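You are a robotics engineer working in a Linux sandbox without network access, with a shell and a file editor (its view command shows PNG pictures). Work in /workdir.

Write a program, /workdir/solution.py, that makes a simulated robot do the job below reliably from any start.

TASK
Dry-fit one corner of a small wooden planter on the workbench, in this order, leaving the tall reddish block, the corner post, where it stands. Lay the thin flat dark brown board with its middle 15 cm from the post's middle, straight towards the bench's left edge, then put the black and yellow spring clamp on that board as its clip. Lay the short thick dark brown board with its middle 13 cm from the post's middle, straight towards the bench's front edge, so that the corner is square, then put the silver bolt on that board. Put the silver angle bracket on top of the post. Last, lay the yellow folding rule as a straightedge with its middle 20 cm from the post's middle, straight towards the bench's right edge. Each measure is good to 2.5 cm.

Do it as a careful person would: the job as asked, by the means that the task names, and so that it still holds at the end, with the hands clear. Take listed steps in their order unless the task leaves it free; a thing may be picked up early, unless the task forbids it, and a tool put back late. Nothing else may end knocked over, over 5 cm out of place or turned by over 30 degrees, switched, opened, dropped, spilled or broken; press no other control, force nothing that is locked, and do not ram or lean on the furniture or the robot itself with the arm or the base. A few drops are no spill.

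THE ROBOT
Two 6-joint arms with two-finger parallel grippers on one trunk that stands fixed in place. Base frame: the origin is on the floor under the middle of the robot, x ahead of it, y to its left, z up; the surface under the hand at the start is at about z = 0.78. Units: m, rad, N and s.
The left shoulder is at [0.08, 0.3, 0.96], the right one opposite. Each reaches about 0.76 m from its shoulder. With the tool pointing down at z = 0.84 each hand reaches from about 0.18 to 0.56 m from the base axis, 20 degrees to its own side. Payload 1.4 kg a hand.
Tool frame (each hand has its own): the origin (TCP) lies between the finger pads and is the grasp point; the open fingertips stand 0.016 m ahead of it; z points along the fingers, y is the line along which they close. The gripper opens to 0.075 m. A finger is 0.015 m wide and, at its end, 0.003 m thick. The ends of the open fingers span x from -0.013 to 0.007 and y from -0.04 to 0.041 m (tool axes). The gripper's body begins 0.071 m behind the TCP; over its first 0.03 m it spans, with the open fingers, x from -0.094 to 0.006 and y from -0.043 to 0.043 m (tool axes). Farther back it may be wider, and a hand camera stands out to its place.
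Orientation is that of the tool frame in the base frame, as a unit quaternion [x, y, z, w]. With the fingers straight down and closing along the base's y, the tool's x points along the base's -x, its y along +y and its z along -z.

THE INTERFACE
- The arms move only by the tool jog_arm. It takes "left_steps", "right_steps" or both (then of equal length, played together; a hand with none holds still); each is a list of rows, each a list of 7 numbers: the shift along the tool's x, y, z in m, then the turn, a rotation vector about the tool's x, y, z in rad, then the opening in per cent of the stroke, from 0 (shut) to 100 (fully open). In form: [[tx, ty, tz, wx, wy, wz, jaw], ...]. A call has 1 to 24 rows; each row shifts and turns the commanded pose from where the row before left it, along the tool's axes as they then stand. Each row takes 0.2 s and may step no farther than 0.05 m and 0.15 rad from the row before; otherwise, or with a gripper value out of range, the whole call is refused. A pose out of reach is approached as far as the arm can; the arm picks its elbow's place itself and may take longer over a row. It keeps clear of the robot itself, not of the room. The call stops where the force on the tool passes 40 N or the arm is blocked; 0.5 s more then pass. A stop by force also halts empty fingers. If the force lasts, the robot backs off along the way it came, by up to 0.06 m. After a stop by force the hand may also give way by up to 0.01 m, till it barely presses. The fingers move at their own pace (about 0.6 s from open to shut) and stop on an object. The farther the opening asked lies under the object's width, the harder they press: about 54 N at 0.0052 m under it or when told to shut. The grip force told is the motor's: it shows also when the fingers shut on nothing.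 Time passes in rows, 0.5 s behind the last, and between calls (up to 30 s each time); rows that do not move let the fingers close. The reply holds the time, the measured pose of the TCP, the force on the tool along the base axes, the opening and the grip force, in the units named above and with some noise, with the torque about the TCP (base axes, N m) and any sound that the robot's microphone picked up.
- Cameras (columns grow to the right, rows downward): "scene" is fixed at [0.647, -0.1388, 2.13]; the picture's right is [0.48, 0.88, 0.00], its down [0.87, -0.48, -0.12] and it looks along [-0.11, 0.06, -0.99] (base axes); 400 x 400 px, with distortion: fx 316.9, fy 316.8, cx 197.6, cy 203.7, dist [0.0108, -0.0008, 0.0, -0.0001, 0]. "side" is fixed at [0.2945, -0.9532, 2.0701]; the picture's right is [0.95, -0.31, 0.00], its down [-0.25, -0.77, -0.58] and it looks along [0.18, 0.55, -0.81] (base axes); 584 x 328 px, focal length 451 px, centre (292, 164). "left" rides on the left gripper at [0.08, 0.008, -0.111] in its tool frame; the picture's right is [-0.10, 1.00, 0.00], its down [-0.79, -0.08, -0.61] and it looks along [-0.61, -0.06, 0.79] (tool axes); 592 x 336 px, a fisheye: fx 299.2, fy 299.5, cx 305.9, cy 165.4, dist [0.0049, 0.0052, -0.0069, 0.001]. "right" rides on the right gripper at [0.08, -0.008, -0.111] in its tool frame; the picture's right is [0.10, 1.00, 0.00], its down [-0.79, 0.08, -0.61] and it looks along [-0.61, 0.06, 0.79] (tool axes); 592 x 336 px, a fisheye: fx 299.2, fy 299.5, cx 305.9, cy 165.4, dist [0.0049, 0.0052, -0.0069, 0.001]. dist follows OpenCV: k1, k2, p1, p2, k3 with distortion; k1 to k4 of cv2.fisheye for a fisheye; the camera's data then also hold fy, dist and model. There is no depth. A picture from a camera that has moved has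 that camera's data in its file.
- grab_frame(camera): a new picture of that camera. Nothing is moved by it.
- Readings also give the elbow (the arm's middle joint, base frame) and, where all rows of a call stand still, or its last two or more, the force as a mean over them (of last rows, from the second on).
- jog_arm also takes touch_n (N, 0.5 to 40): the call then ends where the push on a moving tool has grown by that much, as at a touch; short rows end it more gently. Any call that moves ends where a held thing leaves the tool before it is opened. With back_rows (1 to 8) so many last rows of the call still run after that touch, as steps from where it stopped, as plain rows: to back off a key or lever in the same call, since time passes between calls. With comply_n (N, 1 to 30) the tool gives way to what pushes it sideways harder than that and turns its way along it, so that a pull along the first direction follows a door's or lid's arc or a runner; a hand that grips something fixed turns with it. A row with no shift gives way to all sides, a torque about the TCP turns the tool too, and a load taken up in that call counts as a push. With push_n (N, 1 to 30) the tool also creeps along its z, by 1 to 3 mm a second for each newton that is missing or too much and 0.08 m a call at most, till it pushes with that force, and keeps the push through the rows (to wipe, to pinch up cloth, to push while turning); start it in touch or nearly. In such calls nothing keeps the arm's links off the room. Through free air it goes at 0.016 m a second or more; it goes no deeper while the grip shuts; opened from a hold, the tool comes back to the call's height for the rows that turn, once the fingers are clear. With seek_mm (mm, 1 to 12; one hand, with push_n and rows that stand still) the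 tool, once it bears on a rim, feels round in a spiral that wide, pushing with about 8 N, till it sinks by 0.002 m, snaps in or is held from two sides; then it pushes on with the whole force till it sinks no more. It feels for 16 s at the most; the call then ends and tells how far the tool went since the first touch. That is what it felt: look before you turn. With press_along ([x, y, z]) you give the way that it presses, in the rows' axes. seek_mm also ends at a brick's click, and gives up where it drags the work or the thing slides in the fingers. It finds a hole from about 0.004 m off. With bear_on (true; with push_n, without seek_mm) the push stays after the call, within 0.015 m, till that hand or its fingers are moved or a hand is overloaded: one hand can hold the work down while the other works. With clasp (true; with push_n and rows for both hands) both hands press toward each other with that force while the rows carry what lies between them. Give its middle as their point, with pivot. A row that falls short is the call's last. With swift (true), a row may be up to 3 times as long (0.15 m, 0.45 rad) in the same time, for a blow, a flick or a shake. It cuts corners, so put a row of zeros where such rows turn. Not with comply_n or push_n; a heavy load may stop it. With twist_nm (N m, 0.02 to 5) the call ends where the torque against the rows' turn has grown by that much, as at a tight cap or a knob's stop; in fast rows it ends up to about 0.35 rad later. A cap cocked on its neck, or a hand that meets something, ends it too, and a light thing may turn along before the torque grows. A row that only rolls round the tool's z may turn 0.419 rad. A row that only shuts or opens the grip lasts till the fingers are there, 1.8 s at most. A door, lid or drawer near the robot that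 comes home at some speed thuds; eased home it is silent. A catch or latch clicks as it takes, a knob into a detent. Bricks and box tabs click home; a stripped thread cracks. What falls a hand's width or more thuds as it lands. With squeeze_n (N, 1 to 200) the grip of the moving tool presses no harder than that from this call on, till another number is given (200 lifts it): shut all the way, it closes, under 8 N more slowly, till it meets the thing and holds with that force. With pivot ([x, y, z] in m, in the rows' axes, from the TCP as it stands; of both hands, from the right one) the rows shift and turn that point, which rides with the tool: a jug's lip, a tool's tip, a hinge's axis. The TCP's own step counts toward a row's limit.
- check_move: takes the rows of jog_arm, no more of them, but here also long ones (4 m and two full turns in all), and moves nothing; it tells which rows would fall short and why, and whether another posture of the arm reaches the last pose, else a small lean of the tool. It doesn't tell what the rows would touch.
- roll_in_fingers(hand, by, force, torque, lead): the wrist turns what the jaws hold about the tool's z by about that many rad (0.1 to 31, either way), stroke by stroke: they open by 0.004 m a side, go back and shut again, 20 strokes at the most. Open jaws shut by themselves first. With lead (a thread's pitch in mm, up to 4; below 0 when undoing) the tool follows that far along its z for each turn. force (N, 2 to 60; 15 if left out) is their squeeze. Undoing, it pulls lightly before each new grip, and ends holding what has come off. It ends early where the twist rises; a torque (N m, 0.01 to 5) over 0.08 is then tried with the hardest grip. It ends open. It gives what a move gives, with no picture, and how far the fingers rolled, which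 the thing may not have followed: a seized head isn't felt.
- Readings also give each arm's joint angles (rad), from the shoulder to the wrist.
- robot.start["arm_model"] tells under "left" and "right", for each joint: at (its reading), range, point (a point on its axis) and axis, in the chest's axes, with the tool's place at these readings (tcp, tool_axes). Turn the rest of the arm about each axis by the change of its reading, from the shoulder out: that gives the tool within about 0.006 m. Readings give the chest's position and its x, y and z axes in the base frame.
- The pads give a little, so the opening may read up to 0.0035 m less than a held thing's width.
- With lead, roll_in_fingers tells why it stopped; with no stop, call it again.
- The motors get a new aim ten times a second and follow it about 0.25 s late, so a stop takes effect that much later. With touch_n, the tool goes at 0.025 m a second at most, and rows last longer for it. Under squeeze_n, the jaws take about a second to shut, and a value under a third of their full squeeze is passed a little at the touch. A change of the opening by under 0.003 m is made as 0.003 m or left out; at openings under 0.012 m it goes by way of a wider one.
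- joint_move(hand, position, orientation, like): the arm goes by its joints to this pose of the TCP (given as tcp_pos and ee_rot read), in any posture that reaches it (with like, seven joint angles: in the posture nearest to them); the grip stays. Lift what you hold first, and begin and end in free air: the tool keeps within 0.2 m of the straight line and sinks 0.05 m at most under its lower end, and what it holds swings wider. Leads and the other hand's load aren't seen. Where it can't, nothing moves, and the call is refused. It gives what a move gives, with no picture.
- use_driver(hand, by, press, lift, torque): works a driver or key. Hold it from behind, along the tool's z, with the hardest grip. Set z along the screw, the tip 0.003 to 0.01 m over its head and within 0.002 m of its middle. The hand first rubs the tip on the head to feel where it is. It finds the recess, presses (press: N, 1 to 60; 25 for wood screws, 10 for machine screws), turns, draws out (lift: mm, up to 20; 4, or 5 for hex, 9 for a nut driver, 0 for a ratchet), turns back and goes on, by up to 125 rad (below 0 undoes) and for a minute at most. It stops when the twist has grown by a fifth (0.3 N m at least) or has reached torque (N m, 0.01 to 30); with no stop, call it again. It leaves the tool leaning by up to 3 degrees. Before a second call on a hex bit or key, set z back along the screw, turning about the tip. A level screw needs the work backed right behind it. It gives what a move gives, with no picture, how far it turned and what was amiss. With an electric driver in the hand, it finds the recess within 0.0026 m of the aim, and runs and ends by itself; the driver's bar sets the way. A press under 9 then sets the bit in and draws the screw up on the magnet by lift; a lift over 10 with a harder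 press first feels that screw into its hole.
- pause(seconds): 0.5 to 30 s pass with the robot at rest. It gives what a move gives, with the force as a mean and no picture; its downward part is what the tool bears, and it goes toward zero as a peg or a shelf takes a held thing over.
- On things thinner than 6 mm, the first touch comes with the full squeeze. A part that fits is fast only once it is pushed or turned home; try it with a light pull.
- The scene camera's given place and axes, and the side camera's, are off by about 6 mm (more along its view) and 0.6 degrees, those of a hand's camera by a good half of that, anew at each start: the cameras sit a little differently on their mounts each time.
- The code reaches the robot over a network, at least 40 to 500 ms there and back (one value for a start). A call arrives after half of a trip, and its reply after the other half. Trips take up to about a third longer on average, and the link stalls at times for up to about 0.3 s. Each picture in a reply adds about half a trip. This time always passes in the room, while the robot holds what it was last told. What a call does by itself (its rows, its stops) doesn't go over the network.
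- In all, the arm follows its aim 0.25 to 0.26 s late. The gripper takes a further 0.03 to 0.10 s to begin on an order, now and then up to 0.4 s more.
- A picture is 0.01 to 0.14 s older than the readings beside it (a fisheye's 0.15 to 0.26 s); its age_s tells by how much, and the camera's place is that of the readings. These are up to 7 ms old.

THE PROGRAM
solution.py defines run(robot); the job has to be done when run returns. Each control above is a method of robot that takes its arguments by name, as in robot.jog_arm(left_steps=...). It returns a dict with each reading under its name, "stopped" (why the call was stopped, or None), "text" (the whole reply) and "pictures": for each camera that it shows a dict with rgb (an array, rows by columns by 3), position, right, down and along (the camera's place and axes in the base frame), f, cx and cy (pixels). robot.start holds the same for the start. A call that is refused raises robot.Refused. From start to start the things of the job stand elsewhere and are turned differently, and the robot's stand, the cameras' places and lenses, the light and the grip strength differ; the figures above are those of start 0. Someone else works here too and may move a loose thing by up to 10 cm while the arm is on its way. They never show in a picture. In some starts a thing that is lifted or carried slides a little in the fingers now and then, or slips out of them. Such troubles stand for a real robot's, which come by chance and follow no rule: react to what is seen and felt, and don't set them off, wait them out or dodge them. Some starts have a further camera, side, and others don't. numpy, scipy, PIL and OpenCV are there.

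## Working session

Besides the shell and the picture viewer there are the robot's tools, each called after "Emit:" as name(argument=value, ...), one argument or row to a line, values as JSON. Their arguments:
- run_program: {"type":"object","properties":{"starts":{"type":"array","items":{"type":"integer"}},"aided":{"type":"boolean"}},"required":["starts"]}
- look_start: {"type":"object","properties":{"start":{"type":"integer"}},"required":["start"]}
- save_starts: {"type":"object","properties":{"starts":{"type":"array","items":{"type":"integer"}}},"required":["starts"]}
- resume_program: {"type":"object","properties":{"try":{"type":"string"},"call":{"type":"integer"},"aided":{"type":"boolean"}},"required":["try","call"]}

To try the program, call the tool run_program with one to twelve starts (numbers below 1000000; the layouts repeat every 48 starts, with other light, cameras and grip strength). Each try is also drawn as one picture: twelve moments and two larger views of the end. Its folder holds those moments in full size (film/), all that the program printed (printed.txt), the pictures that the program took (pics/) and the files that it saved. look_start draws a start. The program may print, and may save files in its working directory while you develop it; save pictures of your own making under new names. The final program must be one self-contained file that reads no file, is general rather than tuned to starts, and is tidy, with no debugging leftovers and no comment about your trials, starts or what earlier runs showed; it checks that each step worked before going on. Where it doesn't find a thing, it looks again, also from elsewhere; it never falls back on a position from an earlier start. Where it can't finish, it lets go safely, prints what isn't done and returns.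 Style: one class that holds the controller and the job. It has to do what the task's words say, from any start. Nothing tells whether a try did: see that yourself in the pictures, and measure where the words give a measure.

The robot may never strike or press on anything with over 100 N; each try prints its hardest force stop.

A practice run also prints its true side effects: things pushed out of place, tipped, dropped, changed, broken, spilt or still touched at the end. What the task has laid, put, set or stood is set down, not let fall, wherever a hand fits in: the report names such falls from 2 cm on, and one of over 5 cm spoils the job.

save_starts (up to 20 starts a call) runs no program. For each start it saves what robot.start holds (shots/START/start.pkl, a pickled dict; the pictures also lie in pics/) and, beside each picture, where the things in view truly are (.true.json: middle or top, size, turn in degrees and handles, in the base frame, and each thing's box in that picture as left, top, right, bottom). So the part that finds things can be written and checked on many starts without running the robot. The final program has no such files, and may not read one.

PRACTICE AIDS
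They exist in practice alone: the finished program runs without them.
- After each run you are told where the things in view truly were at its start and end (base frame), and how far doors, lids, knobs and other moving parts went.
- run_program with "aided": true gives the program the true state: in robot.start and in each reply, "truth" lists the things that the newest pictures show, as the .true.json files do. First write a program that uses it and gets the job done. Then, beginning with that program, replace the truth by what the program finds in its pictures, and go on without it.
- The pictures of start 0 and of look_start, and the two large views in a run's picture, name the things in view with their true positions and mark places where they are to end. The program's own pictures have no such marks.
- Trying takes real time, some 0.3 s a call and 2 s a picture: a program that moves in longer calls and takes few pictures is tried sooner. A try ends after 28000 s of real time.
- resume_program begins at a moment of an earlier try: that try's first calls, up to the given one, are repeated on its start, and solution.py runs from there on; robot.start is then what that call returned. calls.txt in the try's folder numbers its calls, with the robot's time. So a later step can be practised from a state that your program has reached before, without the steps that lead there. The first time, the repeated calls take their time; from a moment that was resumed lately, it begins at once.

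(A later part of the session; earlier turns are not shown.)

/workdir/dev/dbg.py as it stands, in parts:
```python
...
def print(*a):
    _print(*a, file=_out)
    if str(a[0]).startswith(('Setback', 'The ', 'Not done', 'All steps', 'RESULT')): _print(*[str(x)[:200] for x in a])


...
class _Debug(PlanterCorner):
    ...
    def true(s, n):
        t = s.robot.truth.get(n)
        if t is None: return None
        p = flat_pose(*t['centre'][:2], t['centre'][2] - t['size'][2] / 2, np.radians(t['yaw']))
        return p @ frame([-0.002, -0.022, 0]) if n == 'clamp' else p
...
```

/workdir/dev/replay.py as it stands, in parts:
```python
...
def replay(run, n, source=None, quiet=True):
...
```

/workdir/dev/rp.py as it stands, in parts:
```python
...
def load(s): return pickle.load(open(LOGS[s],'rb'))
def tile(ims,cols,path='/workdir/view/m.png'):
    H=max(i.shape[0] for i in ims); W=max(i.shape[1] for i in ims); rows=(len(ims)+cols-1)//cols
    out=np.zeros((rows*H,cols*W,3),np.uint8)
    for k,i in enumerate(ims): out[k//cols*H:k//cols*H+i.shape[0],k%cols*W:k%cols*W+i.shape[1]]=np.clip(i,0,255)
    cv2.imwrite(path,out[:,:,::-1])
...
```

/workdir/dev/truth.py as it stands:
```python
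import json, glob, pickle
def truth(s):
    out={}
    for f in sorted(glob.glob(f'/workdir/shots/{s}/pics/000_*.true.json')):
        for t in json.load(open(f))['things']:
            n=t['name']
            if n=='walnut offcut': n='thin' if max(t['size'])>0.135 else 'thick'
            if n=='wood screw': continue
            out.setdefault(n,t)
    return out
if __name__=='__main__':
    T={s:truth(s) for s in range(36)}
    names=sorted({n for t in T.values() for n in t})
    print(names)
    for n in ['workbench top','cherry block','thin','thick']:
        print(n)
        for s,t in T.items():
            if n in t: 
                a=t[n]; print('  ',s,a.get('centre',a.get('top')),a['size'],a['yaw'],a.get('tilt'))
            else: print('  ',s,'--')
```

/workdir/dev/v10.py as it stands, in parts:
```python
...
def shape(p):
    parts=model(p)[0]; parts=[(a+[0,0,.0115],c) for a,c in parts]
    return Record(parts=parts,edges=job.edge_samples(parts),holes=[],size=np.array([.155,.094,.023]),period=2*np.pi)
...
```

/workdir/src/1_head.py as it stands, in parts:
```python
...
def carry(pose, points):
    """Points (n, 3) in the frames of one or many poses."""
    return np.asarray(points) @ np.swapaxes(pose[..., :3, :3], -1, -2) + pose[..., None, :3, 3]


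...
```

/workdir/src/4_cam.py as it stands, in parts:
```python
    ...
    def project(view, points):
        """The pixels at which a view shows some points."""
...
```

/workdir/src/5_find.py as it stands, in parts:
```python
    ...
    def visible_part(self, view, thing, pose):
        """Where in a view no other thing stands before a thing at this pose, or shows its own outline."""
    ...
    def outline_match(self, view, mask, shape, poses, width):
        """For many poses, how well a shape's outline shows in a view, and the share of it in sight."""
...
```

```bash
cd /workdir; cat src/8_*
```

```text
    # ------------------------------------------------------------------ looking around

    @staticmethod
    def adopt(thing, found, sure, fair=0.2):
        """Believe a fit, and count it as checked from a score on. Without a fair fit the thing is lost."""
        if found and found.score > fair:
            thing.pose, thing.shape, thing.checked = found.pose, found.shape, found.score > sure
        else:
            thing.pose, thing.checked = None, False

    @staticmethod
    def lose(thing):
        thing.misses.append(thing.pose)
        thing.pose, thing.checked, thing.upset = None, False, thing.touched or thing.looks > 2

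    def track(self, thing, view):
        """Find a thing in an overhead view. A known pose stands unless the view has changed and shows a better one."""
        known = thing.pose is not None and (thing.checked or thing.name in SEATS)
        if known:
            change = view.tones - self.scene.tones
            change = sample(change, self.project(view, carry(thing.pose, thing.shape.skin))) - np.median(change, (0, 1))
            (score,), (sight,) = self.outline_match(view, self.visible_part(view, thing, thing.pose),
                                                    thing.shape, thing.pose[None], 0.002)
            if np.abs(change).mean() < 0.03 or sight < 0.2:
                return
        found = self.search(thing, [view])
        if not known or max(found.score - 0.15 if found else 0, 0.12) > score:
            small = thing.name in SEATS
            self.adopt(thing, found, np.inf if small else 0.5, 0.2 if small or thing.touched else 0.4)

    def survey(self):
        """Fold the arms aside and read the things, the clutter and the map from above."""
        for arm in self.arms.values():
            self.attempt(self.park, arm)
        first, second = (self.robot.grab_frame(camera="scene")["pictures"]["scene"] for _ in range(2))
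        view = self.make_view(first, self.overhead)
        view.rgb = (view.rgb + second["rgb"]) / 2
        for arm in self.arms.values():
            self.hide_arm(view, arm)
        if self.bench is None:
            self.find_bench(view)
        self.add_colours(view)
        for thing in self.things.values():
            self.track(thing, view)
        self.find_clutter(view)
        grey, shown = self.bench_texture(view, np.s_[:, :])
        self.scene, self.map = view, Record(grey=grey, shown=shown)

    def sweep(self, scatter, close_views=()):
        """Look over the bench with both hands, for the calibration and for all things in doubt."""
        views = []
        for arm, lookout in product(self.arms.values(), LOOKOUTS):
            x, y, z, yaw, tilt = lookout + scatter * self.random.normal(0, [0.02, 0.04, 0.0, 0.4, 0.1])
            posture, reach = self.solve(arm, frame([x, y * arm.sign, z], tool_axes(yaw * arm.sign, tilt)))
            free = reach > 0.003 and self.room_around(arm, posture[None], self.bodies())[0] > 0.03
            if free and self.attempt(self.visit, arm, posture):
                views.append(self.look(arm))
        views = [self.scene, *close_views] + [view for view in views if view.registered]
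        for thing in self.things.values():
            if not thing.checked:
                self.adopt(thing, self.search(thing, views), np.inf if thing.touched else 0.85 * PROOF[thing.name])
            elif thing.name == "post":
                self.adopt(thing, self.fit(thing, thing.shape, thing.pose, views, 0.009), 0.33)

    def anchor_map(self):
        """Correct the overhead camera's pose by what the arms have found, so that the map lies in the base frame."""
        error = self.calibration[:4].copy()
        self.overhead = self.as_mapped(self.overhead, -error)
        self.bench = tuple(corner - error[:2] for corner in self.bench)
        for body in self.bodies():
            body.pose = self.as_mapped(body.pose, -error)
        self.doubt -= self.doubt[:, :4] @ np.linalg.solve(self.doubt[:4, :4], self.doubt[:4])
        self.calibration[:4] = self.doubt[:4] = self.doubt[:, :4] = 0

    def inspect(self, thing):
        """Make sure of a thing's pose with a hand's camera, from several sides if need be, or else look for it."""
        target, views, tried = thing.pose[:3, 3] + [0, 0, thing.shape.size[2] / 2], [], []
        blinds = [body for body in self.bodies(thing.name) if body.name != STEPS[thing.name]]
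        for arm in sorted(self.arms.values(), key=lambda arm: np.linalg.norm(self.tool_pose(arm)[:3, 3] - target)):
            for posture, eye in zip(*self.viewpoints(arm, target, blinds)):
                if len(views) > 2 or len(tried) > 5 or any(np.linalg.norm(eye - other) < 0.08 for other in tried):
                    continue
                tried.append(eye)
                if self.attempt(self.visit, arm, posture):
                    views.append(self.look(arm))
                    found = self.best_fit(thing, [thing.pose], views)
                    share = 1.2 - 0.13 * len(views) - 0.04 * min(self.times_missed(thing, thing.pose), 2)
                    tipped = found and found.shape is not thing.shapes[0]
                    if found and found.score > PROOF[thing.name] * (share + 0.15 * tipped):
                        thing.looks = 0
                        self.adopt(thing, found, 0.0)
                        return
        print(f"The {thing.name} isn't where it seemed to be.")
        self.lose(thing)
        self.survey()
        self.sweep(1.0, views)

    # ------------------------------------------------------------------ handling

    def approach(self, arm, goal, way_in):
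        """Take a hand to a pose in free air before a goal, and look from there."""
        self.visit(arm, self.solve(arm, shifted(goal, way_in))[0])
        return self.look(arm)

    def enter(self, arm, goal, way_in):
        """Go gently from free air to a goal. Returns how far short of it the tool is held up."""
        arm.way_out = shifted(goal, way_in)
        self.settle(arm, arm.way_out)
        return self.settle(arm, goal, 0.006)

    def withdraw(self, arm):
        """Go back to free air, if the hand is at a goal."""
        goal, arm.way_out = arm.way_out, None
        if goal is not None and self.glide(arm, goal, 0.01) > 0.007:
            self.glide(arm, goal, 0.01)

    def holds(self, arm):
        width = self.grip_width(arm)
        return width > 0.0007 and abs(width + 0.001 - arm.grip.width) < 0.002 + 0.18 * arm.grip.width

    def pick(self, plan):
        """Look at a thing from just before it, grip it, check the grip by its width, and lift it."""
        arm, thing, grasps = plan.arm, plan.thing, plan.thing.shape.grasps
        grasp, arm.opening = grasps.poses[plan.grasp], grasps.openings[plan.grasp]
        arm.grip = Record(choice=plan.grasp, width=grasps.widths[plan.grasp], opening=arm.opening)
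        view = self.approach(arm, thing.pose @ grasp, plan.entry)
        found = self.fit(thing, thing.shape, thing.pose, [view], 0.009, firmness=8.0)
        if found.sight > 0.25:
            if found.score < PROOF[thing.name] * (0.62 if thing.checked else 0.85):
                self.lose(thing)
                raise Setback(f"the {thing.name} isn't before the fingers")
            self.reconcile(arm, view, thing, found)
        goal, upset = thing.pose @ grasp, thing.upset
        thing.touched, thing.upset, thing.checked = True, True, False
        if self.enter(arm, goal, plan.entry) < 0.008:
            miss = (inverse(goal) @ self.tool_pose(arm))[:3, 3] * [1, 0, 1]
            self.set_fingers(arm, 0.0)
            if self.holds(arm):
                arm.held, arm.grip.load = thing, inverse(grasps.holds[plan.grasp] @ frame(miss))
                thing.upset, thing.misses = upset, []
                self.withdraw(arm)
                return
            if self.grip_width(arm) < 0.001:
                self.lose(thing)
        grasps.costs += 3 * (np.abs(grasps.poses - grasp).max((1, 2)) < 0.25)
        raise Setback(f"the fingers didn't get hold of the {thing.name}")

    def way_down(self, plan, goal):
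        """The steepest way onto a goal that the arm has room for, and a high one onto the post."""
        on_post = plan.goal[2, 3] > BENCH_Z + 0.1
        shares, heights = block((0, 0.5, 1), (0.05, 0.04, 0.03) if on_post else (0.035, 0.028)).T
        ways = np.c_[np.outer(shares, plan.exit[:2]), heights]
        costs = 4 * shares - 150 * heights + self.pose_cost(
            plan.arm, shifted(goal, ways), np.full(len(ways), plan.arm.grip.opening), self.surroundings(plan.arm.held))
        return ways[costs.argmin()] if np.isfinite(costs.min()) else plan.exit

    def put(self, plan, leeway=0.03):
        """Set a load down. It may have slid in the fingers, so it may land early by some leeway."""
        arm, thing = plan.arm, plan.arm.held
        goal = shifted(plan.goal @ inverse(arm.grip.load), [0, 0, -0.002])
        way_in = self.way_down(plan, goal) + [0, 0, 0.002]
        self.approach(arm, goal, way_in)
        if not self.holds(arm):
            raise Setback(f"the {thing.name} has slipped out of the fingers")
        if self.enter(arm, goal, way_in) > leeway:
            raise Setback(f"something is in the way of the {thing.name}")
        arm.way_out = shifted(goal, plan.exit + [0, 0, 0.002])
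        self.release(arm)

    def release(self, arm):
        """Stop bearing on what is held, open the fingers and draw back."""
        self.glide(arm, self.tool_pose(arm))
        pose, thing, arm.held = self.tool_pose(arm) @ arm.grip.load, arm.held, None
        thing.pose = flat_pose(*pose[:2, 3], self.floor_under(thing, pose[:3, 3]), yaw_of(pose))
        self.set_fingers(arm, arm.grip.opening)
        self.withdraw(arm)

    def slide(self, arm, thing, start, travel, way_in):
        """Bring the fingertips down behind a thing, push it some way, and draw back."""
        thing.checked, thing.touched = False, True
        self.approach(arm, start, way_in)
        if self.enter(arm, start, way_in) > 0.008:
            raise Setback(f"the fingers don't get behind the {thing.name}")
        for share in np.linspace(0, 1, int(np.linalg.norm(travel) / 0.031) + 2)[1:]:
            goal = shifted(start, share * travel)
            arm.way_out = shifted(goal, way_in - 0.03 * unit(travel))
            (self.glide if share < 1 else self.settle)(arm, goal, 0.008)
            if np.linalg.norm((goal - self.tool_pose(arm))[:2, 3]) > 0.0085:
                raise Setback(f"the {thing.name} doesn't slide")
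        self.glide(arm, shifted(goal, [0, 0, 0.004] - 0.012 * unit(travel)))
        self.withdraw(arm)

    def push(self, thing):
        """Push a plank that lies square before its target out to it with both fingertips. False if it can't be."""
        lane = self.lane(thing, self.bodies(thing.name))
        (back, aside), askew = self.misplacement(thing)
        index = round(-back / 0.01)
        if not 0 < index < len(lane.poses) or np.isinf(lane.pushing[index]) or abs(aside) > 0.011 or askew > 0.2:
            return False
        start, end = shifted(lane.tools[[index + 2, 0]], [0, aside, 0])
        lane.arm.opening = STROKE
        self.slide(lane.arm, thing, start, (end - start)[:3, 3], np.array([0, 0, 0.05]))
        thing.pose = self.target(thing.name)
        return True

    def nudge(self, thing):
        """Slide a thing that no grasp reaches to a better place on the bench."""
        stranded = thing.pose[2, 3] < BENCH_Z + 0.005 and not self.ease(thing, thing.pose)
        plan, thing.checked = self.plan_nudge(thing) if stranded else None, False
        if plan is None:
            raise Setback(f"no way was found to move the {thing.name}")
        plan.arm.opening, thing.upset = NUDGE_OPENING, True
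        self.slide(plan.arm, thing, plan.start, plan.travel, plan.entry)
        thing.pose = plan.goal

    # ------------------------------------------------------------------ setbacks

    def attempt(self, move, *arguments):
        """Make a move and tell whether it worked. If it didn't, leave the hands empty and in free air."""
        try:
            move(*arguments)
            return True
        except Setback as setback:
            print(f"Setback: {setback}")
        for unload in (self.set_aside, self.set_aside, self.lower, self.lower):
            with suppress(Setback):
                self.recover(unload)
                break
        return False

    def recover(self, unload):
        """Note what has slipped, open empty fingers, back out, and unload what is still held."""
        self.reply = self.robot.pause(seconds=1.0)
        for arm in self.arms.values():
            if arm.held and not self.holds(arm):
                arm.held.pose, arm.held.upset, arm.held.fallen, arm.held = None, True, True, None
                if arm.way_out is None:
                    arm.way_out = shifted(self.tool_pose(arm), [-0.01, 0, 0.03])
            if not arm.held and not arm.opening:
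                self.set_fingers(arm, arm.grip.opening)
            self.withdraw(arm)
            if arm.held:
                unload(arm)

    def set_aside(self, arm):
        """Put what a hand holds on a free spot."""
        thing, grasps = arm.held, arm.held.shape.grasps
        costs = np.where(np.arange(len(grasps.costs)) == arm.grip.choice, 0, np.inf)
        plan = self.best_setting(arm, grasps, costs, self.free_spots(thing), self.surroundings(thing))
        if plan is None:
            raise Setback(f"there is no place for the {thing.name}")
        self.put(plan, np.inf)

    def lower(self, arm):
        """Lower what a hand holds till it rests on something, and let go."""
        tool = self.tool_pose(arm)
        height = carry(tool @ arm.grip.load, arm.held.shape.skin)[:, 2].min() - BENCH_Z
        with suppress(Setback):
            for share in np.linspace(0, 1, int(abs(height) / 0.015) + 2)[1:]:
                if self.glide(arm, shifted(tool, [0, 0, -share * height]), 0.006) > 0.008:
                    break
        arm.way_out = tool
        self.release(arm)

    # ------------------------------------------------------------------ the job

    def misplacement(self, thing):
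        """A plank's offset from its target, and by how much it is turned from it."""
        target = self.target(thing.name)
        return (thing.pose - target)[:2, 3], abs((yaw_of(thing.pose) - yaw_of(target) + np.pi / 2) % np.pi - np.pi / 2)

    def in_place(self, thing):
        """Whether a thing's step holds. What was passed or has been tried often isn't corrected for a trifle."""
        base = self.things[STEPS[thing.name] if thing.name in SEATS else "post"]
        if thing.pose is None or base.pose is None or thing.fallen:
            return False
        if thing.name in SEATS:
            seat = carry(inverse(base.pose) @ thing.pose, [(*SEATS[thing.name], 0)])[0]
            return thing.checked and seat[2] > 0.01 and (np.abs(seat[:2]) < base.shape.size[:2] / 2 - 0.008).all()
        offset, askew = self.misplacement(thing)
        slack = 1.5 if thing.name in self.done or thing.moves > 3 else 1.0
        return np.linalg.norm(offset) < 0.014 * slack and askew < 0.14 * slack

    def next_step(self):
        return next((name for name in STEPS if name not in self.done), None)

    def settle_doubts(self):
        """Look for what is lost and look closely at what is unsure, a few times at the most."""
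        for thing in self.things.values():
            while (thing.pose is None or thing.name in SEATS and not thing.checked) and thing.looks < 8:
                thing.looks += 1
                if thing.pose is None:
                    thing.upset = thing.touched or thing.looks > 2
                    self.sweep(1.0)
                else:
                    self.inspect(thing)

    def work_on(self, thing):
        """Make the next move for a thing's step. What has fallen is taken up again, wherever it lies."""
        fallen, thing.fallen = thing.fallen, False
        if not fallen and thing.name not in SEATS and self.push(thing):
            return
        plan = self.plan_step(thing)
        if plan is None:
            self.nudge(thing)
            return
        self.pick(plan)
        self.put(plan)
        if plan.thing.name in SEATS:
            self.inspect(plan.thing)

    def prepare(self):
        """Fold the arms, map the bench and calibrate the arms against the map."""
        paths = {}
        for side, arm in self.arms.items():
            self.find_seat(arm, self.robot.start["pictures"][side])
            raised = self.solve(arm, shifted(self.tool_pose(arm), [-0.03, 0, 0.07]))[0]
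            paths[side] = [self.posture(arm), raised, self.rest_posture(arm)]
        self.attempt(self.follow, paths)
        self.survey()
        self.sweep(0.0)
        self.anchor_map()

    def run(self):
        """Measure the bench, work on the first step that doesn't hold, and so on till all of them do."""
        self.prepare()
        while True:
            self.survey()
            self.settle_doubts()
            self.done = {name for name in STEPS if self.in_place(self.things[name])}
            thing = self.things.get(self.next_step())
            if thing is None or thing.pose is None or self.things["post"].pose is None or thing.moves > 11:
                break
            thing.moves += 1
            self.attempt(self.work_on, thing)
        for arm in self.arms.values():
            self.attempt(self.park, arm)
        left = [name for name in STEPS if name not in self.done]
        print("Not done: " + ", ".join(left) + "." if left else "All steps are done and measured.")


def run(robot):
    PlanterCorner(robot).run()
```

```bash
cd /workdir; cat runs/026_start38/log.txt | cut -c1-220 | head -120; cat dev/replay.py; cat dev/dbg.py; cat dev/build.sh
```

```text
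[3 9s]    adopt thin board 0.68/1.00 (0.423 0.264 90)
[3 9s]    adopt post 0.69/1.00 (0.741 0.126 91)
[3 9s]    adopt thick board 0.70/1.00 (-2 -0 -0d)
[3 9s]    adopt rule 0.71/1.00 (-3 1 -0d)
[3 9s]    adopt clamp 0.39/1.00 (-3 -1 -0d)
[3 9s]    adopt bracket 0.42/1.00 (0 -3 -0d)
[3 9s]    adopt bolt 0.24/1.00 (-68 30 -105d)
[3 9s] survey thin *(2 -0 0d) post*(-0 1 1d) thick*(-2 -0 -0d) rule*(-3 1 -0d) clamp(-3 -1 -0d) brack(0 -3 -0d) bolt(-68 30 -105d)
[6 26s]    look left reg [-1.5  0.5  3.8] h307
[9 32s]    look left reg [ 3.2  3.  -0.5] h298
[13 41s]    look left reg [-0.5 -6.4 -3.9] h301
[16 47s]    look left reg [-0.5  1.6 -1. ] h270
[20 57s]    look right reg [2.8 4.7 0.7] h299
[23 63s]    look right reg [ 3.2 -1.  -1.9] h296
[27 72s]    look right reg [ 0.6  1.8 -3.5] h301
[30 78s]    look right reg [-1.8  0.4 -0.2] h271
[30 78s]    adopt post 0.51/1.00 (0 1 -0d)
[30 78s]    rival clamp 0.40 (-1 -1 0d)
[30 78s]    adopt clamp 0.40/1.00 (-1 -1 0d)
[30 78s]    rival bracket 0.56 (-2 -1 1d)
[30 78s]    adopt bracket 0.56/1.00 (-2 -1 1d)
[30 78s]    rival bolt 0.52 (-3 0 1d)
[30 78s]    adopt bolt 0.52/1.00 (-3 0 1d)
[30 78s] sweep  thin *(1 -1 0d) post*(0 1 -0d) thick*(-2 -0 -0d) rule*(-4 0 -0d) clamp*(-1 -1 0d) brack*(-2 -1 1d) bolt*(-3 0 1d) S [-7. -2. -5.  6.]
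[33 112s] survey thin *(3 -3 0d) post*(5 4 0d) thick*(0 -1 -0d) rule*(-1 2 0d) clamp*(0 -3 1d) brack*(-1 -0 1d) bolt*(-1 1 1d)
[33 112s] PICK clamp left w16 open50 tilt18 slant0 cost6.5 at [0.533 0.227 0.799] entry [0.    0.    0.043]
[36 120s]    look left reg [ 0.9 -0.5 -1.1] h143
[36 120s]    fit clamp 0.51/0.46 was (0 -3 1d) now (-0 -4 1d)
[36 120s]    reconciled (0 -3 1d) tool [0. 0. 0.]
[37 122s]       glide [ 0.5 -0.4 -0.1] F [-9.  3. -0.] w50.0
[38 125s]       feel  [ 0.4  1.  -2.2] F [ 1. -0.  1.] w50.0
[39 126s]       fingers 0 -> 14.0 N 57.9 F [ 6. -2.  3.]
[40 128s]       glide [-1.2  0.5 -4.4] F [-0.  0. -4.] w14.0
[40 128s] PUT clamp [0.47 0.48 0.78] yaw-150 exit [0.    0.    0.043]
[43 134s]    look left reg [ 0.7 -3.3 -1. ] h128
[44 138s]       glide [-2.4  0.5 -4.3] F [13.  3. -2.] w14.0
[45 139s]       glide [ 1.  -0.6 -1. ] F [11.  5. -3.] w14.0
[46 141s]       feel  [-0.5 -0.4  1.4] F [ 2. -0.  5.] w14.0
[47 142s]       glide [0.3 1.2 0.5] F [-3. -2.  1.] w14.0
[48 144s]       fingers 50 -> 50.0 N 0.2 F [ 0. -0.  1.]
[49 146s]       glide [-0.2  2.2 -1.4] F [-0. -1. -3.] w50.0
[52 150s]    look left reg [ 1.9 -3.5 -1. ] h191
[52 150s]    inspect clamp 1 0.50/0.89 (-1 -5 -0d)
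[52 150s]    adopt clamp 0.50/0.89 (-1 -5 -0d)
[55 156s]    track thin board change 0.135 score 0.70/1.00
[55 156s]    rival thin board 0.73 (1 -4 -1d)
[55 156s]    track clamp change 0.960 score 0.35/1.00
[55 156s]    rival clamp 0.36 (-2 -5 -1d)
[55 156s] survey thin *(5 -3 0d) post*(5 4 0d) thick*(0 -1 -0d) rule*(-1 2 0d) clamp*(-1 -5 -0d) brack*(-1 -0 1d) bolt*(-1 1 1d)
[55 156s] PICK thin board left w60 open75 tilt6 slant0 cost8.4 at [0.429 0.266 0.799] entry [0.    0.    0.035]
[59 171s]    look left reg [0.8 3.  1.6] h158
[59 171s]    fit thin board 0.44/0.74 was (5 -3 0d) now (0 -2 -1d)
[59 171s]    reconciled (2 -3 -1d) tool [ 0.2 -0.1 -0.2]
[60 173s]       glide [ 0.5 -1.3 -1.4] F [-1.  1. -1.] w74.9
[61 176s]       feel  [-0.5  0.7  0.2] F [-2.  1.  3.] w74.9
[62 177s]       fingers 0 -> 59.4 N 57.7 F [-2.  0.  3.]
[63 179s]       glide [-1.7  0.2 -2.9] F [ 0. -0. -3.] w59.4
[63 179s] PUT thin board [0.546 0.279 0.78 ] yaw90 exit [0.    0.    0.035]
[66 184s]    look left reg [ 2.1 -2.2 -0.9] h154
[67 187s]       glide [-4.9  1.3 -2.8] F [-3. -1. -3.] w59.4
[68 188s]       glide [-0.8 -1.  -2.6] F [-1.  1. -2.] w59.4
[69 190s]       feel  [-1.7  1.3  0.3] F [-0.  0.  1.] w59.4
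[70 191s]       glide [-0.6  0.5 -0.9] F [-5.  0.  0.] w59.4
[71 193s]       fingers 75 -> 74.5 N 0.1 F [-0. -0. -0.]
[72 195s]       glide [ 0.6  1.1 -1.1] F [-4.  0. -2.] w74.5
[76 202s]    adopt thin board 0.67/1.00 (1 -4 -1d)
[76 202s] survey thin *(1 -4 -1d) post*(5 4 0d) thick*(0 -1 -0d) rule*(-1 2 0d) clamp*(-1 -5 -0d) brack*(-1 -0 1d) bolt*(-1 1 1d)
[79 210s]    look left UNREGISTERED [0. 0. 0.] h103
[80 213s]       glide [ 0.6  0.1 -1.9] F [-5.  1.  0.] w74.5
[81 216s]       feel  [-1.   0.1 -2.4] F [-1. -0.  4.] w74.5
[82 218s]       feel  [-3.1  0.5 -1.5] F [-5. -0.  0.] w74.5
[83 220s]       feel  [-0.2 -0.2 -0.6] F [-5. -1.  1.] w74.5
[84 222s]       feel  [-2.4  0.2 -2.4] F [-6. -1.  1.] w74.5
[85 225s]       feel  [-3.3  1.1 -0.8] F [-9.  0.  2.] w74.5
[86 227s]       feel  [1.1 0.4 0.8] F [-6.  1.  1.] w74.5
[87 229s]       feel  [-1.5  1.2 -0.7] F [-7. -0.  0.] w74.5
[88 232s]       feel  [-1.9  0.3 -1.7] F [-8. -1.  1.] w74.5
[89 236s]       feel  [1.1 0.  0.6] F [-12.   0.   1.] w74.5
[90 237s]       glide [-0.2 -1.5 -1.8] F [14.  1. -2.] w74.5
[91 240s]       glide [ 0.3  1.  -2.3] F [ 6. -1. -0.] w74.5
[91 240s] PUSHED thin board
[94 244s]    adopt thin board 0.59/0.98 (3 20 2d)
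[94 244s]    track post change 0.050 score 0.59/1.00
[94 244s]    rival post 0.60 (5 5 2d)
[94 244s] survey thin *(3 20 2d) post*(5 4 0d) thick*(0 -1 -0d) rule*(-1 2 0d) clamp*(-1 -5 -0d) brack*(-1 -0 1d) bolt*(-1 1 1d)
[94 244s] NUDGE thin board left from [0.75  0.304] to [0.766 0.298] turn23 travel [ 0.06  -0.025  0.   ] z [ 0.84  0.   -0.54] x [-0.27 -0.87 -0.42] cost66
The thin board is nudged at call 94
[97 258s]    look left reg [-1.1  1.8 -2.5] h103
[98 260s]       glide [-0.3  0.2  0.1] F [-6.  0.  1.] w12.6
[99 263s]       feel  [-1.7  0.1 -3.6] F [-2.  1.  1.] w12.6
[100 264s]       feel  [-2.5 -0.9 -3.4] F [ 1. -1. -2.] w12.6
[101 265s]       feel  [1.2 0.2 2. ] F [-1.  0. -2.] w12.6
[102 267s]       feel  [ 1.7 -1.3  3.1] F [-10.  -0.   3.] w12.6
[103 270s]       feel  [-0.1 -0.6  1.4] F [-10.   0.   2.] w12.6
[104 272s]       feel  [-0.2 -1.2  1.5] F [-7.  1.  1.] w12.6
[105 273s]       glide [-1.5 -1.6 -0.6] F [ 8. -1. -2.] w12.6
[106 275s]       glide [ 0.   1.4 -1.6] F [ 7.  1. -2.] w12.6
[109 281s]    adopt thin board 0.67/0.87 (0 -1 1d)
[109 281s]    track post change 0.050 score 0.59/1.00
[109 281s]    rival post 0.59 (5 4 1d)
[109 281s] survey thin *(0 -1 1d) post*(5 4 0d) thick*(0 -1 -0d) rule*(-1 2 0d) clamp*(-1 -5 -0d) brack*(-1 -0 1d) bolt*(-1 1 1d)
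[109 281s] NUDGE thin board left from [0.773 0.282] to [0.813 0.284] turn3 travel [0.065 0.    0.   ] z [ 0.81 -0.22 -0.54] x [-0.04  0.91 -0.42] cost70
The thin board is nudged at call 109
[112 295s]    look left reg [-0.1  2.5  1.7] h119
[113 297s]       glide [-0.5 -0.3  1. ] F [-5.  0.  4.] w12.6
[114 300s]       feel  [-4.1  0.4 -4.9] F [-6.  1.  2.] w12.6
[115 302s]       feel  [ 1.1 -0.2  1.8] F [-5.  1.  2.] w12.6
[116 304s]       feel  [0.9 0.7 3.6] F [-7. -1.  1.] w12.6
[117 306s]       feel  [ 0.6 -0.2  3.2] F [-7.  0.  2.] w13.0
[118 309s]       feel  [ 2.2 -0.5  3.1] F [-8.  0.  3.] w13.0
[119 310s]       feel  [ 2.9 -0.6  3.7] F [12. -1. -1.] w13.0
[120 312s]       glide [-0.2 -0.4 -2.1] F [ 8.  0. -2.] w12.6
[121 314s]       glide [2.4 0.9 3.1] F [ 7. -1. -1.] w12.6
[125 321s]    adopt thin board 0.70/0.93 (-0 -1 -0d)
[125 321s] survey thin *(-0 -1 -0d) post*(5 4 0d) thick*(0 -1 -0d) rule*(-1 2 0d) clamp*(-1 -5 -0d) brack*(-1 -0 1d) bolt*(-1 1 1d)
[125 321s] NUDGE thin board left from [0.802 0.286] to [0.823 0.275] turn-20 travel [0.065 0.    0.   ] z [ 0.93  0.   -0.37] x [-0.  1. -0.] cost71
The thin board is nudged at call 125
[129 336s]    look left reg [-0.4  0.7  0.7] h133
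[130 338s]       glide [-0.6  1.3 -2.8] F [-5. -0.  2.] w12.6
[131 340s]       glide [ 0.3 -1.8 -1.2] F [ 0.  0. -3.] w12.6
# from replay import replay; ns, job = replay('010_start16', 95): runs that try's own program on its logged replies, till it asks for call n+1
import pickle, sys, io, os, contextlib
class Stop(BaseException): pass
def replay(run, n, source=None, quiet=True):
    st, calls = pickle.load(open(f'/workdir/runs/{run}/log.pkl', 'rb'))
    src = open(source or f'/workdir/runs/{run}/solution.py').read().replace("open('log.txt', 'w')", "open('/tmp/replay_log.txt', 'w')")
    ns = {}; exec(compile(src, 'prog', 'exec'), ns)
    class R:
        Refused = RuntimeError; start = st; i = 0
        def __getattr__(s, name):
            def call(**k):
                if R.i >= n: raise Stop
                c = calls[R.i]; R.i += 1
                assert c[0] == name, (R.i, c[0], name)
                return c[2]
            return call
    job = ns['_Debug'](ns['_Log'](R()))
    try:
        job.run()
    except Stop: pass
    ns['_out'].flush()
    return ns, job, calls


_out, _print = open('log.txt', 'w'), print


def print(*a):
    _print(*a, file=_out)
    if str(a[0]).startswith(('Setback', 'The ', 'Not done', 'All steps', 'RESULT')): _print(*[str(x)[:200] for x in a])


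class _Log:
    def __init__(s, robot):
        s.r, s.start, s.Refused, s.calls, s.truth, s.t = robot, robot.start, robot.Refused, [], {}, 0
        s.note(robot.start)
    def note(s, out):
        names = {'cherry block': 'post', 'spring clamp': 'clamp', 'angle bracket': 'bracket', 'folding rule': 'rule', 'bolt': 'bolt'}
        s.t = out.get('t', s.t)
        for t in out.get('truth', []) or []:
            n = names.get(t['name'])
            if t['name'] == 'walnut offcut': n = 'thin board' if max(t['size']) > .135 else 'thick board'
            if n: s.truth[n] = t
    def __getattr__(s, name):
        def call(**k):
            out = getattr(s.r, name)(**k)
            s.calls.append((name, k, out)); s.note(out)
            if out.get('stopped'): print('Setback (stop at call %d)' % len(s.calls)); print('   [%d] STOP %s' % (len(s.calls), out['stopped']))
            return out
        return call
    def save(s):
        import pickle
        pickle.dump((s.start, s.calls), open('log.pkl', 'wb'))


class _Debug(PlanterCorner):
    def say(s, *a): print('[%d %.0fs]' % (len(s.robot.calls), s.robot.t), *a)
    def true(s, n):
        t = s.robot.truth.get(n)
        if t is None: return None
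        p = flat_pose(*t['centre'][:2], t['centre'][2] - t['size'][2] / 2, np.radians(t['yaw']))
        return p @ frame([-0.002, -0.022, 0]) if n == 'clamp' else p
    def err(s, th, pose=None):
        pose = th.pose if pose is None else pose
        tp, post = s.true(th.name), s.true('post')
        if pose is None: return 'LOST'
        if tp is None or post is None or s.things['post'].pose is None: return '(%.3f %.3f %.0f)' % (*pose[:2, 3], np.degrees(yaw_of(pose)))
        d = (pose - tp)[:3, 3] - (0 if th.name == 'post' else (s.things['post'].pose - post)[:3, 3]); per = th.shape.period
        return '(%.0f %.0f %.0fd%s%s)' % (d[0] * 1e3, d[1] * 1e3, np.degrees((yaw_of(pose) - yaw_of(tp) + per / 2) % per - per / 2), ' z%.0f' % (d[2] * 1e3) if abs(d[2]) > .012 else '', ' S%d' % [x is th.shape for x in th.shapes].index(True) if th.shape is not th.shapes[0] else '')
    def state(s): return ' '.join('%s%s%s' % (n[:5], '*' if th.checked else '', s.err(th)) for n, th in s.things.items())
    def survey(s):
        super().survey(); s.say('survey', s.state())
    def sweep(s, *a):
        super().sweep(*a); s.say('sweep ', s.state(), 'S', (s.calibration[:4] * 1e3).round(0))
    def adopt(s, th, found, *a):
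        s.say('   adopt', th.name, found and '%.2f/%.2f %s' % (found.score, found.sight, s.err(th, found.pose) if th.shape else ''))
        return super().adopt(th, found, *a)
    def track(s, th, view):
        if th.pose is not None and (th.checked or th.name in SEATS):
            ch = view.tones - s.scene.tones; ch = np.abs(sample(ch, s.project(view, carry(th.pose, th.shape.skin))) - np.median(ch, (0, 1))).mean()
            if ch > .03: s.say('   track', th.name, 'change %.3f' % ch, 'score %.2f/%.2f' % tuple(x[0] for x in s.outline_match(view, s.visible_part(view, th, th.pose), th.shape, th.pose[None], 0.002)))
        super().track(th, view)
    def search(s, th, views):
        f = super().search(th, views)
        if th.pose is not None and (th.checked or th.name in SEATS) and f: s.say('   rival', th.name, '%.2f' % f.score, s.err(th, f.pose))
        return f
    def look(s, arm):
        before = s.tool_pose(arm); v = super().look(arm)
        s.say('   look', arm.side, 'reg' if v.registered else 'UNREGISTERED', ((s.tool_pose(arm) - before)[:3, 3] * 1e3).round(1), 'h%.0f' % ((v.pose[2, 3] - .78) * 1e3)); return v
    def fit(s, th, shape, guess, views, span, *a, **k):
        f = super().fit(th, shape, guess, views, span, *a, **k)
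        if len(views) == 1 and views[0].fisheye and span < .02: s.say('   fit', th.name, '%.2f/%.2f' % (f.score, f.sight), 'was', s.err(th, guess), 'now', s.err(th, f.pose))
        return f
    def reconcile(s, arm, view, th, found):
        before = s.tool_pose(arm); super().reconcile(arm, view, th, found)
        s.say('   reconciled', s.err(th), 'tool', ((s.tool_pose(arm) - before)[:3, 3] * 1e3).round(1))
    def best_fit(s, th, guesses, views):
        f = super().best_fit(th, guesses, views)
        if len(guesses) == 1 and views[0].fisheye: s.say('   inspect', th.name, len(views), f and '%.2f/%.2f %s' % (f.score, f.sight, s.err(th, f.pose)))
        return f
    def pick(s, p):
        g = p.thing.shape.grasps; T = p.thing.pose @ g.poses[p.grasp]
        s.say('PICK', p.thing.name, p.arm.side, 'w%.0f open%.0f tilt%.0f' % (g.widths[p.grasp] * 1e3, g.openings[p.grasp] * 1e3, np.degrees(np.arcsin(-g.holds[p.grasp][2, 0]))), 'slant%.0f' % np.degrees(np.linalg.norm(change_between(g.poses[p.grasp], g.holds[p.grasp])[3:])), 'cost%.1f' % p.cost, 'at', T[:3, 3].round(3), 'entry', p.entry.round(3))
        super().pick(p)
    def put(s, p, *a):
        s.say('PUT', p.arm.held.name, p.goal[:3, 3].round(3), 'yaw%.0f' % np.degrees(yaw_of(p.goal)), 'exit', p.exit.round(3)); super().put(p, *a)
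    def push(s, th):
        r = super().push(th)
        if r: s.say('PUSHED', th.name)
        return r
    def plan_nudge(s, th):
        p = super().plan_nudge(th)
        if p: s.say('NUDGE', th.name, p.arm.side, 'from', th.pose[:2, 3].round(3), 'to', p.goal[:2, 3].round(3), 'turn%.0f' % np.degrees(change_between(th.pose, p.goal)[5]), 'travel', p.travel.round(3), 'z', p.start[:3, 2].round(2), 'x', p.start[:3, 0].round(2), 'cost%.0f' % p.cost); print('The %s is nudged at call %d' % (th.name, len(s.robot.calls)))
        return p
    def glide(s, arm, goal, *a, **k):
        r = super().glide(arm, goal, *a, **k)
        s.say('      %s' % ('feel ' if a and a[0] < .009 else 'glide'), ((s.tool_pose(arm) - goal)[:3, 3] * 1e3).round(1), 'F', np.round(s.reply[arm.side + '_contact_force'], 0), 'w%.1f' % (s.grip_width(arm) * 1e3)); return r
    def set_fingers(s, arm, opening, **k):
        r = super().set_fingers(arm, opening, **k)
        s.say('      fingers %.0f -> %.1f' % (opening * 1e3, s.grip_width(arm) * 1e3), 'N', s.reply[arm.side + '_grip_force'], 'F', np.round(s.reply[arm.side + '_contact_force'], 0)); return r


def run(robot):
    robot = _Log(robot)
    try:
        _Debug(robot).run()
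        robot.grab_frame(camera='scene')
        T = robot.truth
        if T:
            c = lambda n: np.array(T[n]['centre']); p0 = [t for t in robot.start['truth'] if t['name'] == 'cherry block'][0]['centre']
            line = 'RESULT post %.0f |' % (np.linalg.norm(c('post') - p0) * 1e3)
            for n, st in STEPS.items():
                if isinstance(st, str): line += ' %s %.0f,%.0f,z%.0f' % (n[:5], *((c(n) - c(st)) * 1e3))
                else: line += ' %s %.0f,%.0f,%.0fd,h%.0f' % (n[:5], *((c(n) - c('post'))[:2] - st) * 1e3, (T[n]['yaw'] + 45) % 90 - 45, (c(n)[2] - .78) * 2e3)
            print(line)
    finally:
        robot.save()
        _out.close()
#!/bin/bash
cd /workdir; cat src/[0-9]_*.py > solution.py
[ "$1" = dbg ] && cat dev/dbg.py >> solution.py
python -m py_compile solution.py && wc -l solution.py
```

Emit:
save_starts(
  starts=[36,37,38,39,86],
)

```text
shots/36: start.pkl, pics/000_scene.true.json, pics/000_right.true.json, pics/000_left.true.json, pics/000_side.true.json
shots/37: start.pkl, pics/000_scene.true.json, pics/000_right.true.json, pics/000_left.true.json, pics/000_side.true.json
shots/38: start.pkl, pics/000_scene.true.json, pics/000_right.true.json, pics/000_left.true.json, pics/000_side.true.json
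shots/39: start.pkl, pics/000_scene.true.json, pics/000_right.true.json, pics/000_left.true.json, pics/000_side.true.json
shots/86: start.pkl, pics/000_scene.true.json, pics/000_right.true.json, pics/000_left.true.json, pics/000_side.true.json
```

```bash
cd /workdir; cat > dev/q1.py <<'E'
import sys; sys.path.insert(0,'dev')
from replay import replay
import numpy as np, cv2
ns,job,calls=replay('026_start38',94)
th=job.things['thin board']; view=job.scene
fp=ns['flat_pose']; carry=ns['carry']
tp=job.true('thin board'); post=job.true('post')
base=tp.copy(); base[:2,3]+= (job.things['post'].pose-post)[:2,3]-[.005,.004]*np.ones(2)*0
print('true',tp[:3,3],'found',th.pose[:3,3],'post',job.things['post'].pose[:3,3],post[:3,3])
for dy in np.arange(-.02,.035,.004):
    p=fp(th.pose[0,3],base[1,3]+dy,.78,ns['yaw_of'](th.pose))
    m=job.visible_part(view,th,p)
    print(round(dy*1e3),[np.round(x,3) for x in job.outline_match(view,m,th.shape,p[None],.002)])
img=view.rgb.clip(0,255).astype(np.uint8)
c=job.project(view,th.pose[:3,3][None])[0].astype(int)
k=9;x0,y0=c[0]-50,c[1]-40
big=cv2.resize(img[y0:y0+80,x0:x0+100],None,fx=k,fy=k,interpolation=cv2.INTER_CUBIC)
pl=cv2.resize((view.planes[y0:y0+80,x0:x0+100,:3]*255).astype(np.uint8),None,fx=k,fy=k,interpolation=cv2.INTER_NEAREST)
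for im in (big,pl):
  for pose,col in ((th.pose,(255,0,255)),(base,(0,255,255))):
    pts=(job.project(view,carry(pose,th.shape.parts[0][0]))-[x0,y0]+.5)*k
    cv2.polylines(im,[cv2.convexHull(np.int32(pts))],True,col,1)
cv2.imwrite('view/m.png',np.hstack([big,pl])[...,::-1])
E
OMP_NUM_THREADS=1 python dev/q1.py
```

```text
The thin board is nudged at call 94
true [0.742 0.281 0.78 ] found [0.750125 0.304375 0.78    ] post [0.74638776 0.12871729 0.78      ] [0.741 0.125 0.78 ]
-20 [array([0.537]), array([0.721])]
-16 [array([0.554]), array([0.728])]
-12 [array([0.58]), array([0.757])]
-8 [array([0.622]), array([0.763])]
-4 [array([0.639]), array([0.793])]
0 [array([0.631]), array([0.799])]
4 [array([0.587]), array([0.828])]
8 [array([0.576]), array([0.836])]
12 [array([0.583]), array([0.858])]
16 [array([0.598]), array([0.893])]
20 [array([0.593]), array([0.987])]
24 [array([0.54]), array([1.])]
28 [array([0.48]), array([1.])]
32 [array([0.428]), array([1.])]
```

View /workdir/view/m.png

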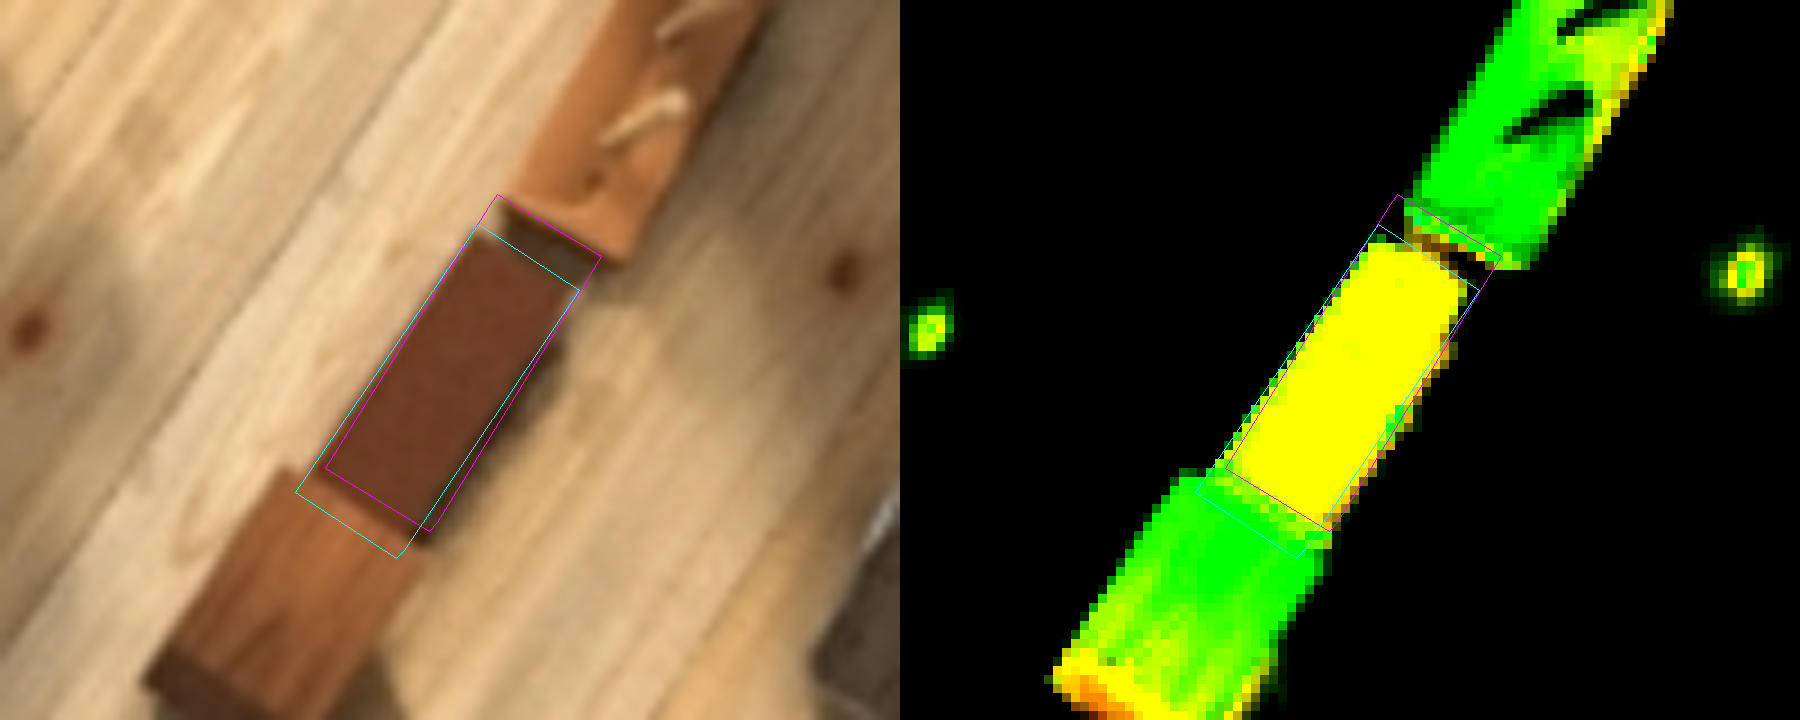

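```bash
cd /workdir; cat dev/e1.py; cat dev/p1.py; cat dev/p6.py; ls runs | tr '\n' ' '; du -sh runs; df -h . | tail -1
```

```text
# measure the planks in logged scene pictures: e1.py run call...
from rp import *
st,calls=pickle.load(open(f'/workdir/runs/{sys.argv[1]}/log.pkl','rb')); job=PlanterCorner(Fake(st)); rng=np.random.default_rng(0)
for c in map(int,sys.argv[2:]):
    r=calls[c-1][2]; T=true_things(r['truth']); v=job.make_view(r['pictures']['scene'],job.overhead); v.rgb=(v.rgb+calls[c-2][2]['pictures']['scene']['rgb'])/2
    job.find_bench(v); job.add_colours(v)
    for n,th in job.things.items(): th.pose=true_pose(n,T[n]); th.shape=th.shapes[0]
    f=job.fit(job.things['post'],job.things['post'].shape,job.things['post'].pose,[v],.03); d=(f.pose-job.things['post'].pose)[:3,3]
    for th in job.things.values(): th.pose=shifted(th.pose,d)
    line=''
    for n in ('thin board','thick board','rule'):
        th=job.things[n]; p=th.pose
        for k in range(2):
            th.pose=shifted(p,[*rng.uniform(-.012,.012,2),0]); f=job.search(th,[v]); line+='| %s %s %.2f '%(n[:5],lerr(f.pose,p,np.pi),f.score)
        th.pose=p
    print(c,line)
from rp import *
from truth import truth
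import time
t0=time.time(); job=PlanterCorner(Fake(pickle.load(open('/workdir/shots/0/start.pkl','rb'))))
if sys.argv[1:2]==['0']: print(time.time()-t0,job.arms['left'].limits.round(2).tolist())
K={'post':'cherry block','thin board':'thin','thick board':'thick','rule':'folding rule','clamp':'spring clamp','bracket':'angle bracket','bolt':'bolt'}
def setup(s):
    T=truth(s); job.done=set(); c=np.array(T.get('workbench top',{'top':[.65,.1]})['top'][:2]); job.bench=c-BENCH_SIZE/2,c+BENCH_SIZE/2
    for n,k in K.items():
        if k not in T: return False
        th=job.things[n]; th.shape=th.shapes[0]; th.pose=true_pose(n,T[k])
    job.clutter=[job.crate(flat_pose(*T['peg holder']['centre'][:2],.78,.08),(-.045,-.095,0),(.045,.095,.1))] if 'peg holder' in T else []
    return True
def desc(p):
    g=p.thing.shape.grasps; z=g.holds[p.grasp]; tilt=np.degrees(np.arcsin(-z[2,0])); lean=np.degrees(np.arcsin(abs(g.poses[p.grasp][2,1])))
    sk=np.degrees((yaw_of(g.poses[p.grasp]@frame([0,0,0],turn([0,0,1],np.pi/2)))-yaw_of(z@frame([0,0,0],turn([0,0,1],np.pi/2)))+np.pi)%(2*np.pi)-np.pi)
    return '%s%s w%.0f%s t%.0f%s%s c%.0f'%(p.thing.name[:5],p.arm.side[0].upper(),g.widths[p.grasp]*1e3,' s%.0f'%sk if abs(sk)>9 else '',tilt,' l%.0f'%lean if lean>1 else '',' N' if g.openings[p.grasp]-g.widths[p.grasp]<.0145 else '',p.cost)
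if __name__=='__main__':
  for s in map(int,sys.argv[1:]):
    if not setup(s): print(s,'incomplete'); continue
    line='%2d post %.2f %.2f:'%(s,*job.things['post'].pose[:2,3]); t0=time.time()
    for n in STEPS:
        th=job.things[n]
        for k in range(5):
            p=job.plan_step(th)
            if p is None: line+=' | FAIL '+n; break
            p.thing.pose=p.goal; line+=' | '+desc(p)+(' TIP' if p.goal[2,2]<.999 else '')
            if p.thing is th and (p.goal[2,3]>.79 or (not isinstance(STEPS[n],str) and len(p.goals.poses)==26)):
                if p.goal[2,3]<.79:
                    d=job.target(n)[0,3]-p.goal[0,3]
                    if d>.02: line+=' push%.0f'%(d*100); th.pose=job.target(n)
                break
            line+=' ASIDE'
        job.done.add(n)
    print(line,'%.0fs'%(time.time()-t0),flush=True)
# planner on synthetic layouts: dev layouts jittered, small things turned at random
from p1 import *
def gaps():
    T=list(job.things.values())
    return min(job.clearance(carry(a.pose,a.shape.skin)[None],[b])[0] for a in T for b in T+job.clutter if a is not b)
def make(seed):
    rng=np.random.default_rng(seed)
    while True:
        s=rng.integers(36)
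        if not setup(s): continue
        for n,th in job.things.items():
            d=rng.uniform(-.025,.025,2)*(1 if n not in SEATS else 1.6)
            if n=='post': d[0]=min(d[0],.715-th.pose[0,3])
            if n in SEATS: d[0]=min(d[0],{'bracket':.75,'bolt':.72,'clamp':.62}[n]-th.pose[0,3])
            th.pose=flat_pose(*(th.pose[:2,3]+d),.78,rng.uniform(-3.2,3.2) if n in SEATS else yaw_of(th.pose))
        if gaps()>.012 and all(job.on_bench(t.pose[:3,3],.012) for t in job.things.values()): return s
def play():
    line=''
    for n in STEPS:
        th=job.things[n]
        for k in range(6):
            p=job.plan_step(th)
            if p is None: return line+' | FAIL '+n+' at %.2f %.2f %.0f'%(*th.pose[:2,3],np.degrees(yaw_of(th.pose)))
            p.thing.pose=p.goal if p.goal[2,2]>.999 else flat_pose(*p.goal[:2,3],.91,yaw_of(p.goal)); line+=' | '+desc(p)
            if p.thing is th and (p.goal[2,3]>.79 or (not isinstance(STEPS[n],str) and len(p.goals.poses)==26)):
                if p.goal[2,3]<.79: th.pose=job.target(n)
                break
            line+=' ASIDE'
        else: return line+' | FAIL loop '+n
        job.done.add(n)
    return line
if __name__=='__main__':
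    if sys.argv[1]=='gaps':
        print(sorted(round(gaps()*1e3) for s in range(36) if setup(s))); sys.exit()
    for seed in range(int(sys.argv[1]),int(sys.argv[2])):
        s=make(seed); head='%d(%d) post %.2f %.2f:'%(seed,s,*job.things['post'].pose[:2,3]); print(head,play(),flush=True)
003_start0 004_start22 004_start3 004_start7 005_start0 006_start0 006_start7 006_start8 007_start10 007_start16 007_start17 007_start22 007_start25 007_start3 007_start30 007_start31 007_start33 007_start35 007_start4 007_start9 008_start13 009_start0 009_start8 010_start0 010_start16 010_start27 010_start8 011_start16 011_start27 011_start3 011_start9 012_start3 013_start11 013_start17 013_start24 013_start27 013_start31 013_start9 014_start22 014_start23 014_start25 014_start30 014_start33 014_start35 014_start4 014_start5 015_start1 015_start2 015_start25 015_start30 015_start6 016_start10 016_start12 016_start14 016_start15 016_start7 017_start18 017_start19 017_start20 017_start21 017_start26 018_start28 018_start29 018_start32 018_start34 018_start56 019_start102 019_start110 019_start81 022_start148 022_start152 022_start192 022_start212 022_start214 023_start212 023_start54 023_start57 023_start66 023_start75 024_start147 024_start162 024_start166 024_start201 024_start207 025_start36 025_start37 025_start38 025_start39 026_start38 3.7G	runs
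/dev/vda        252G  6.1G   76G   8% /
```

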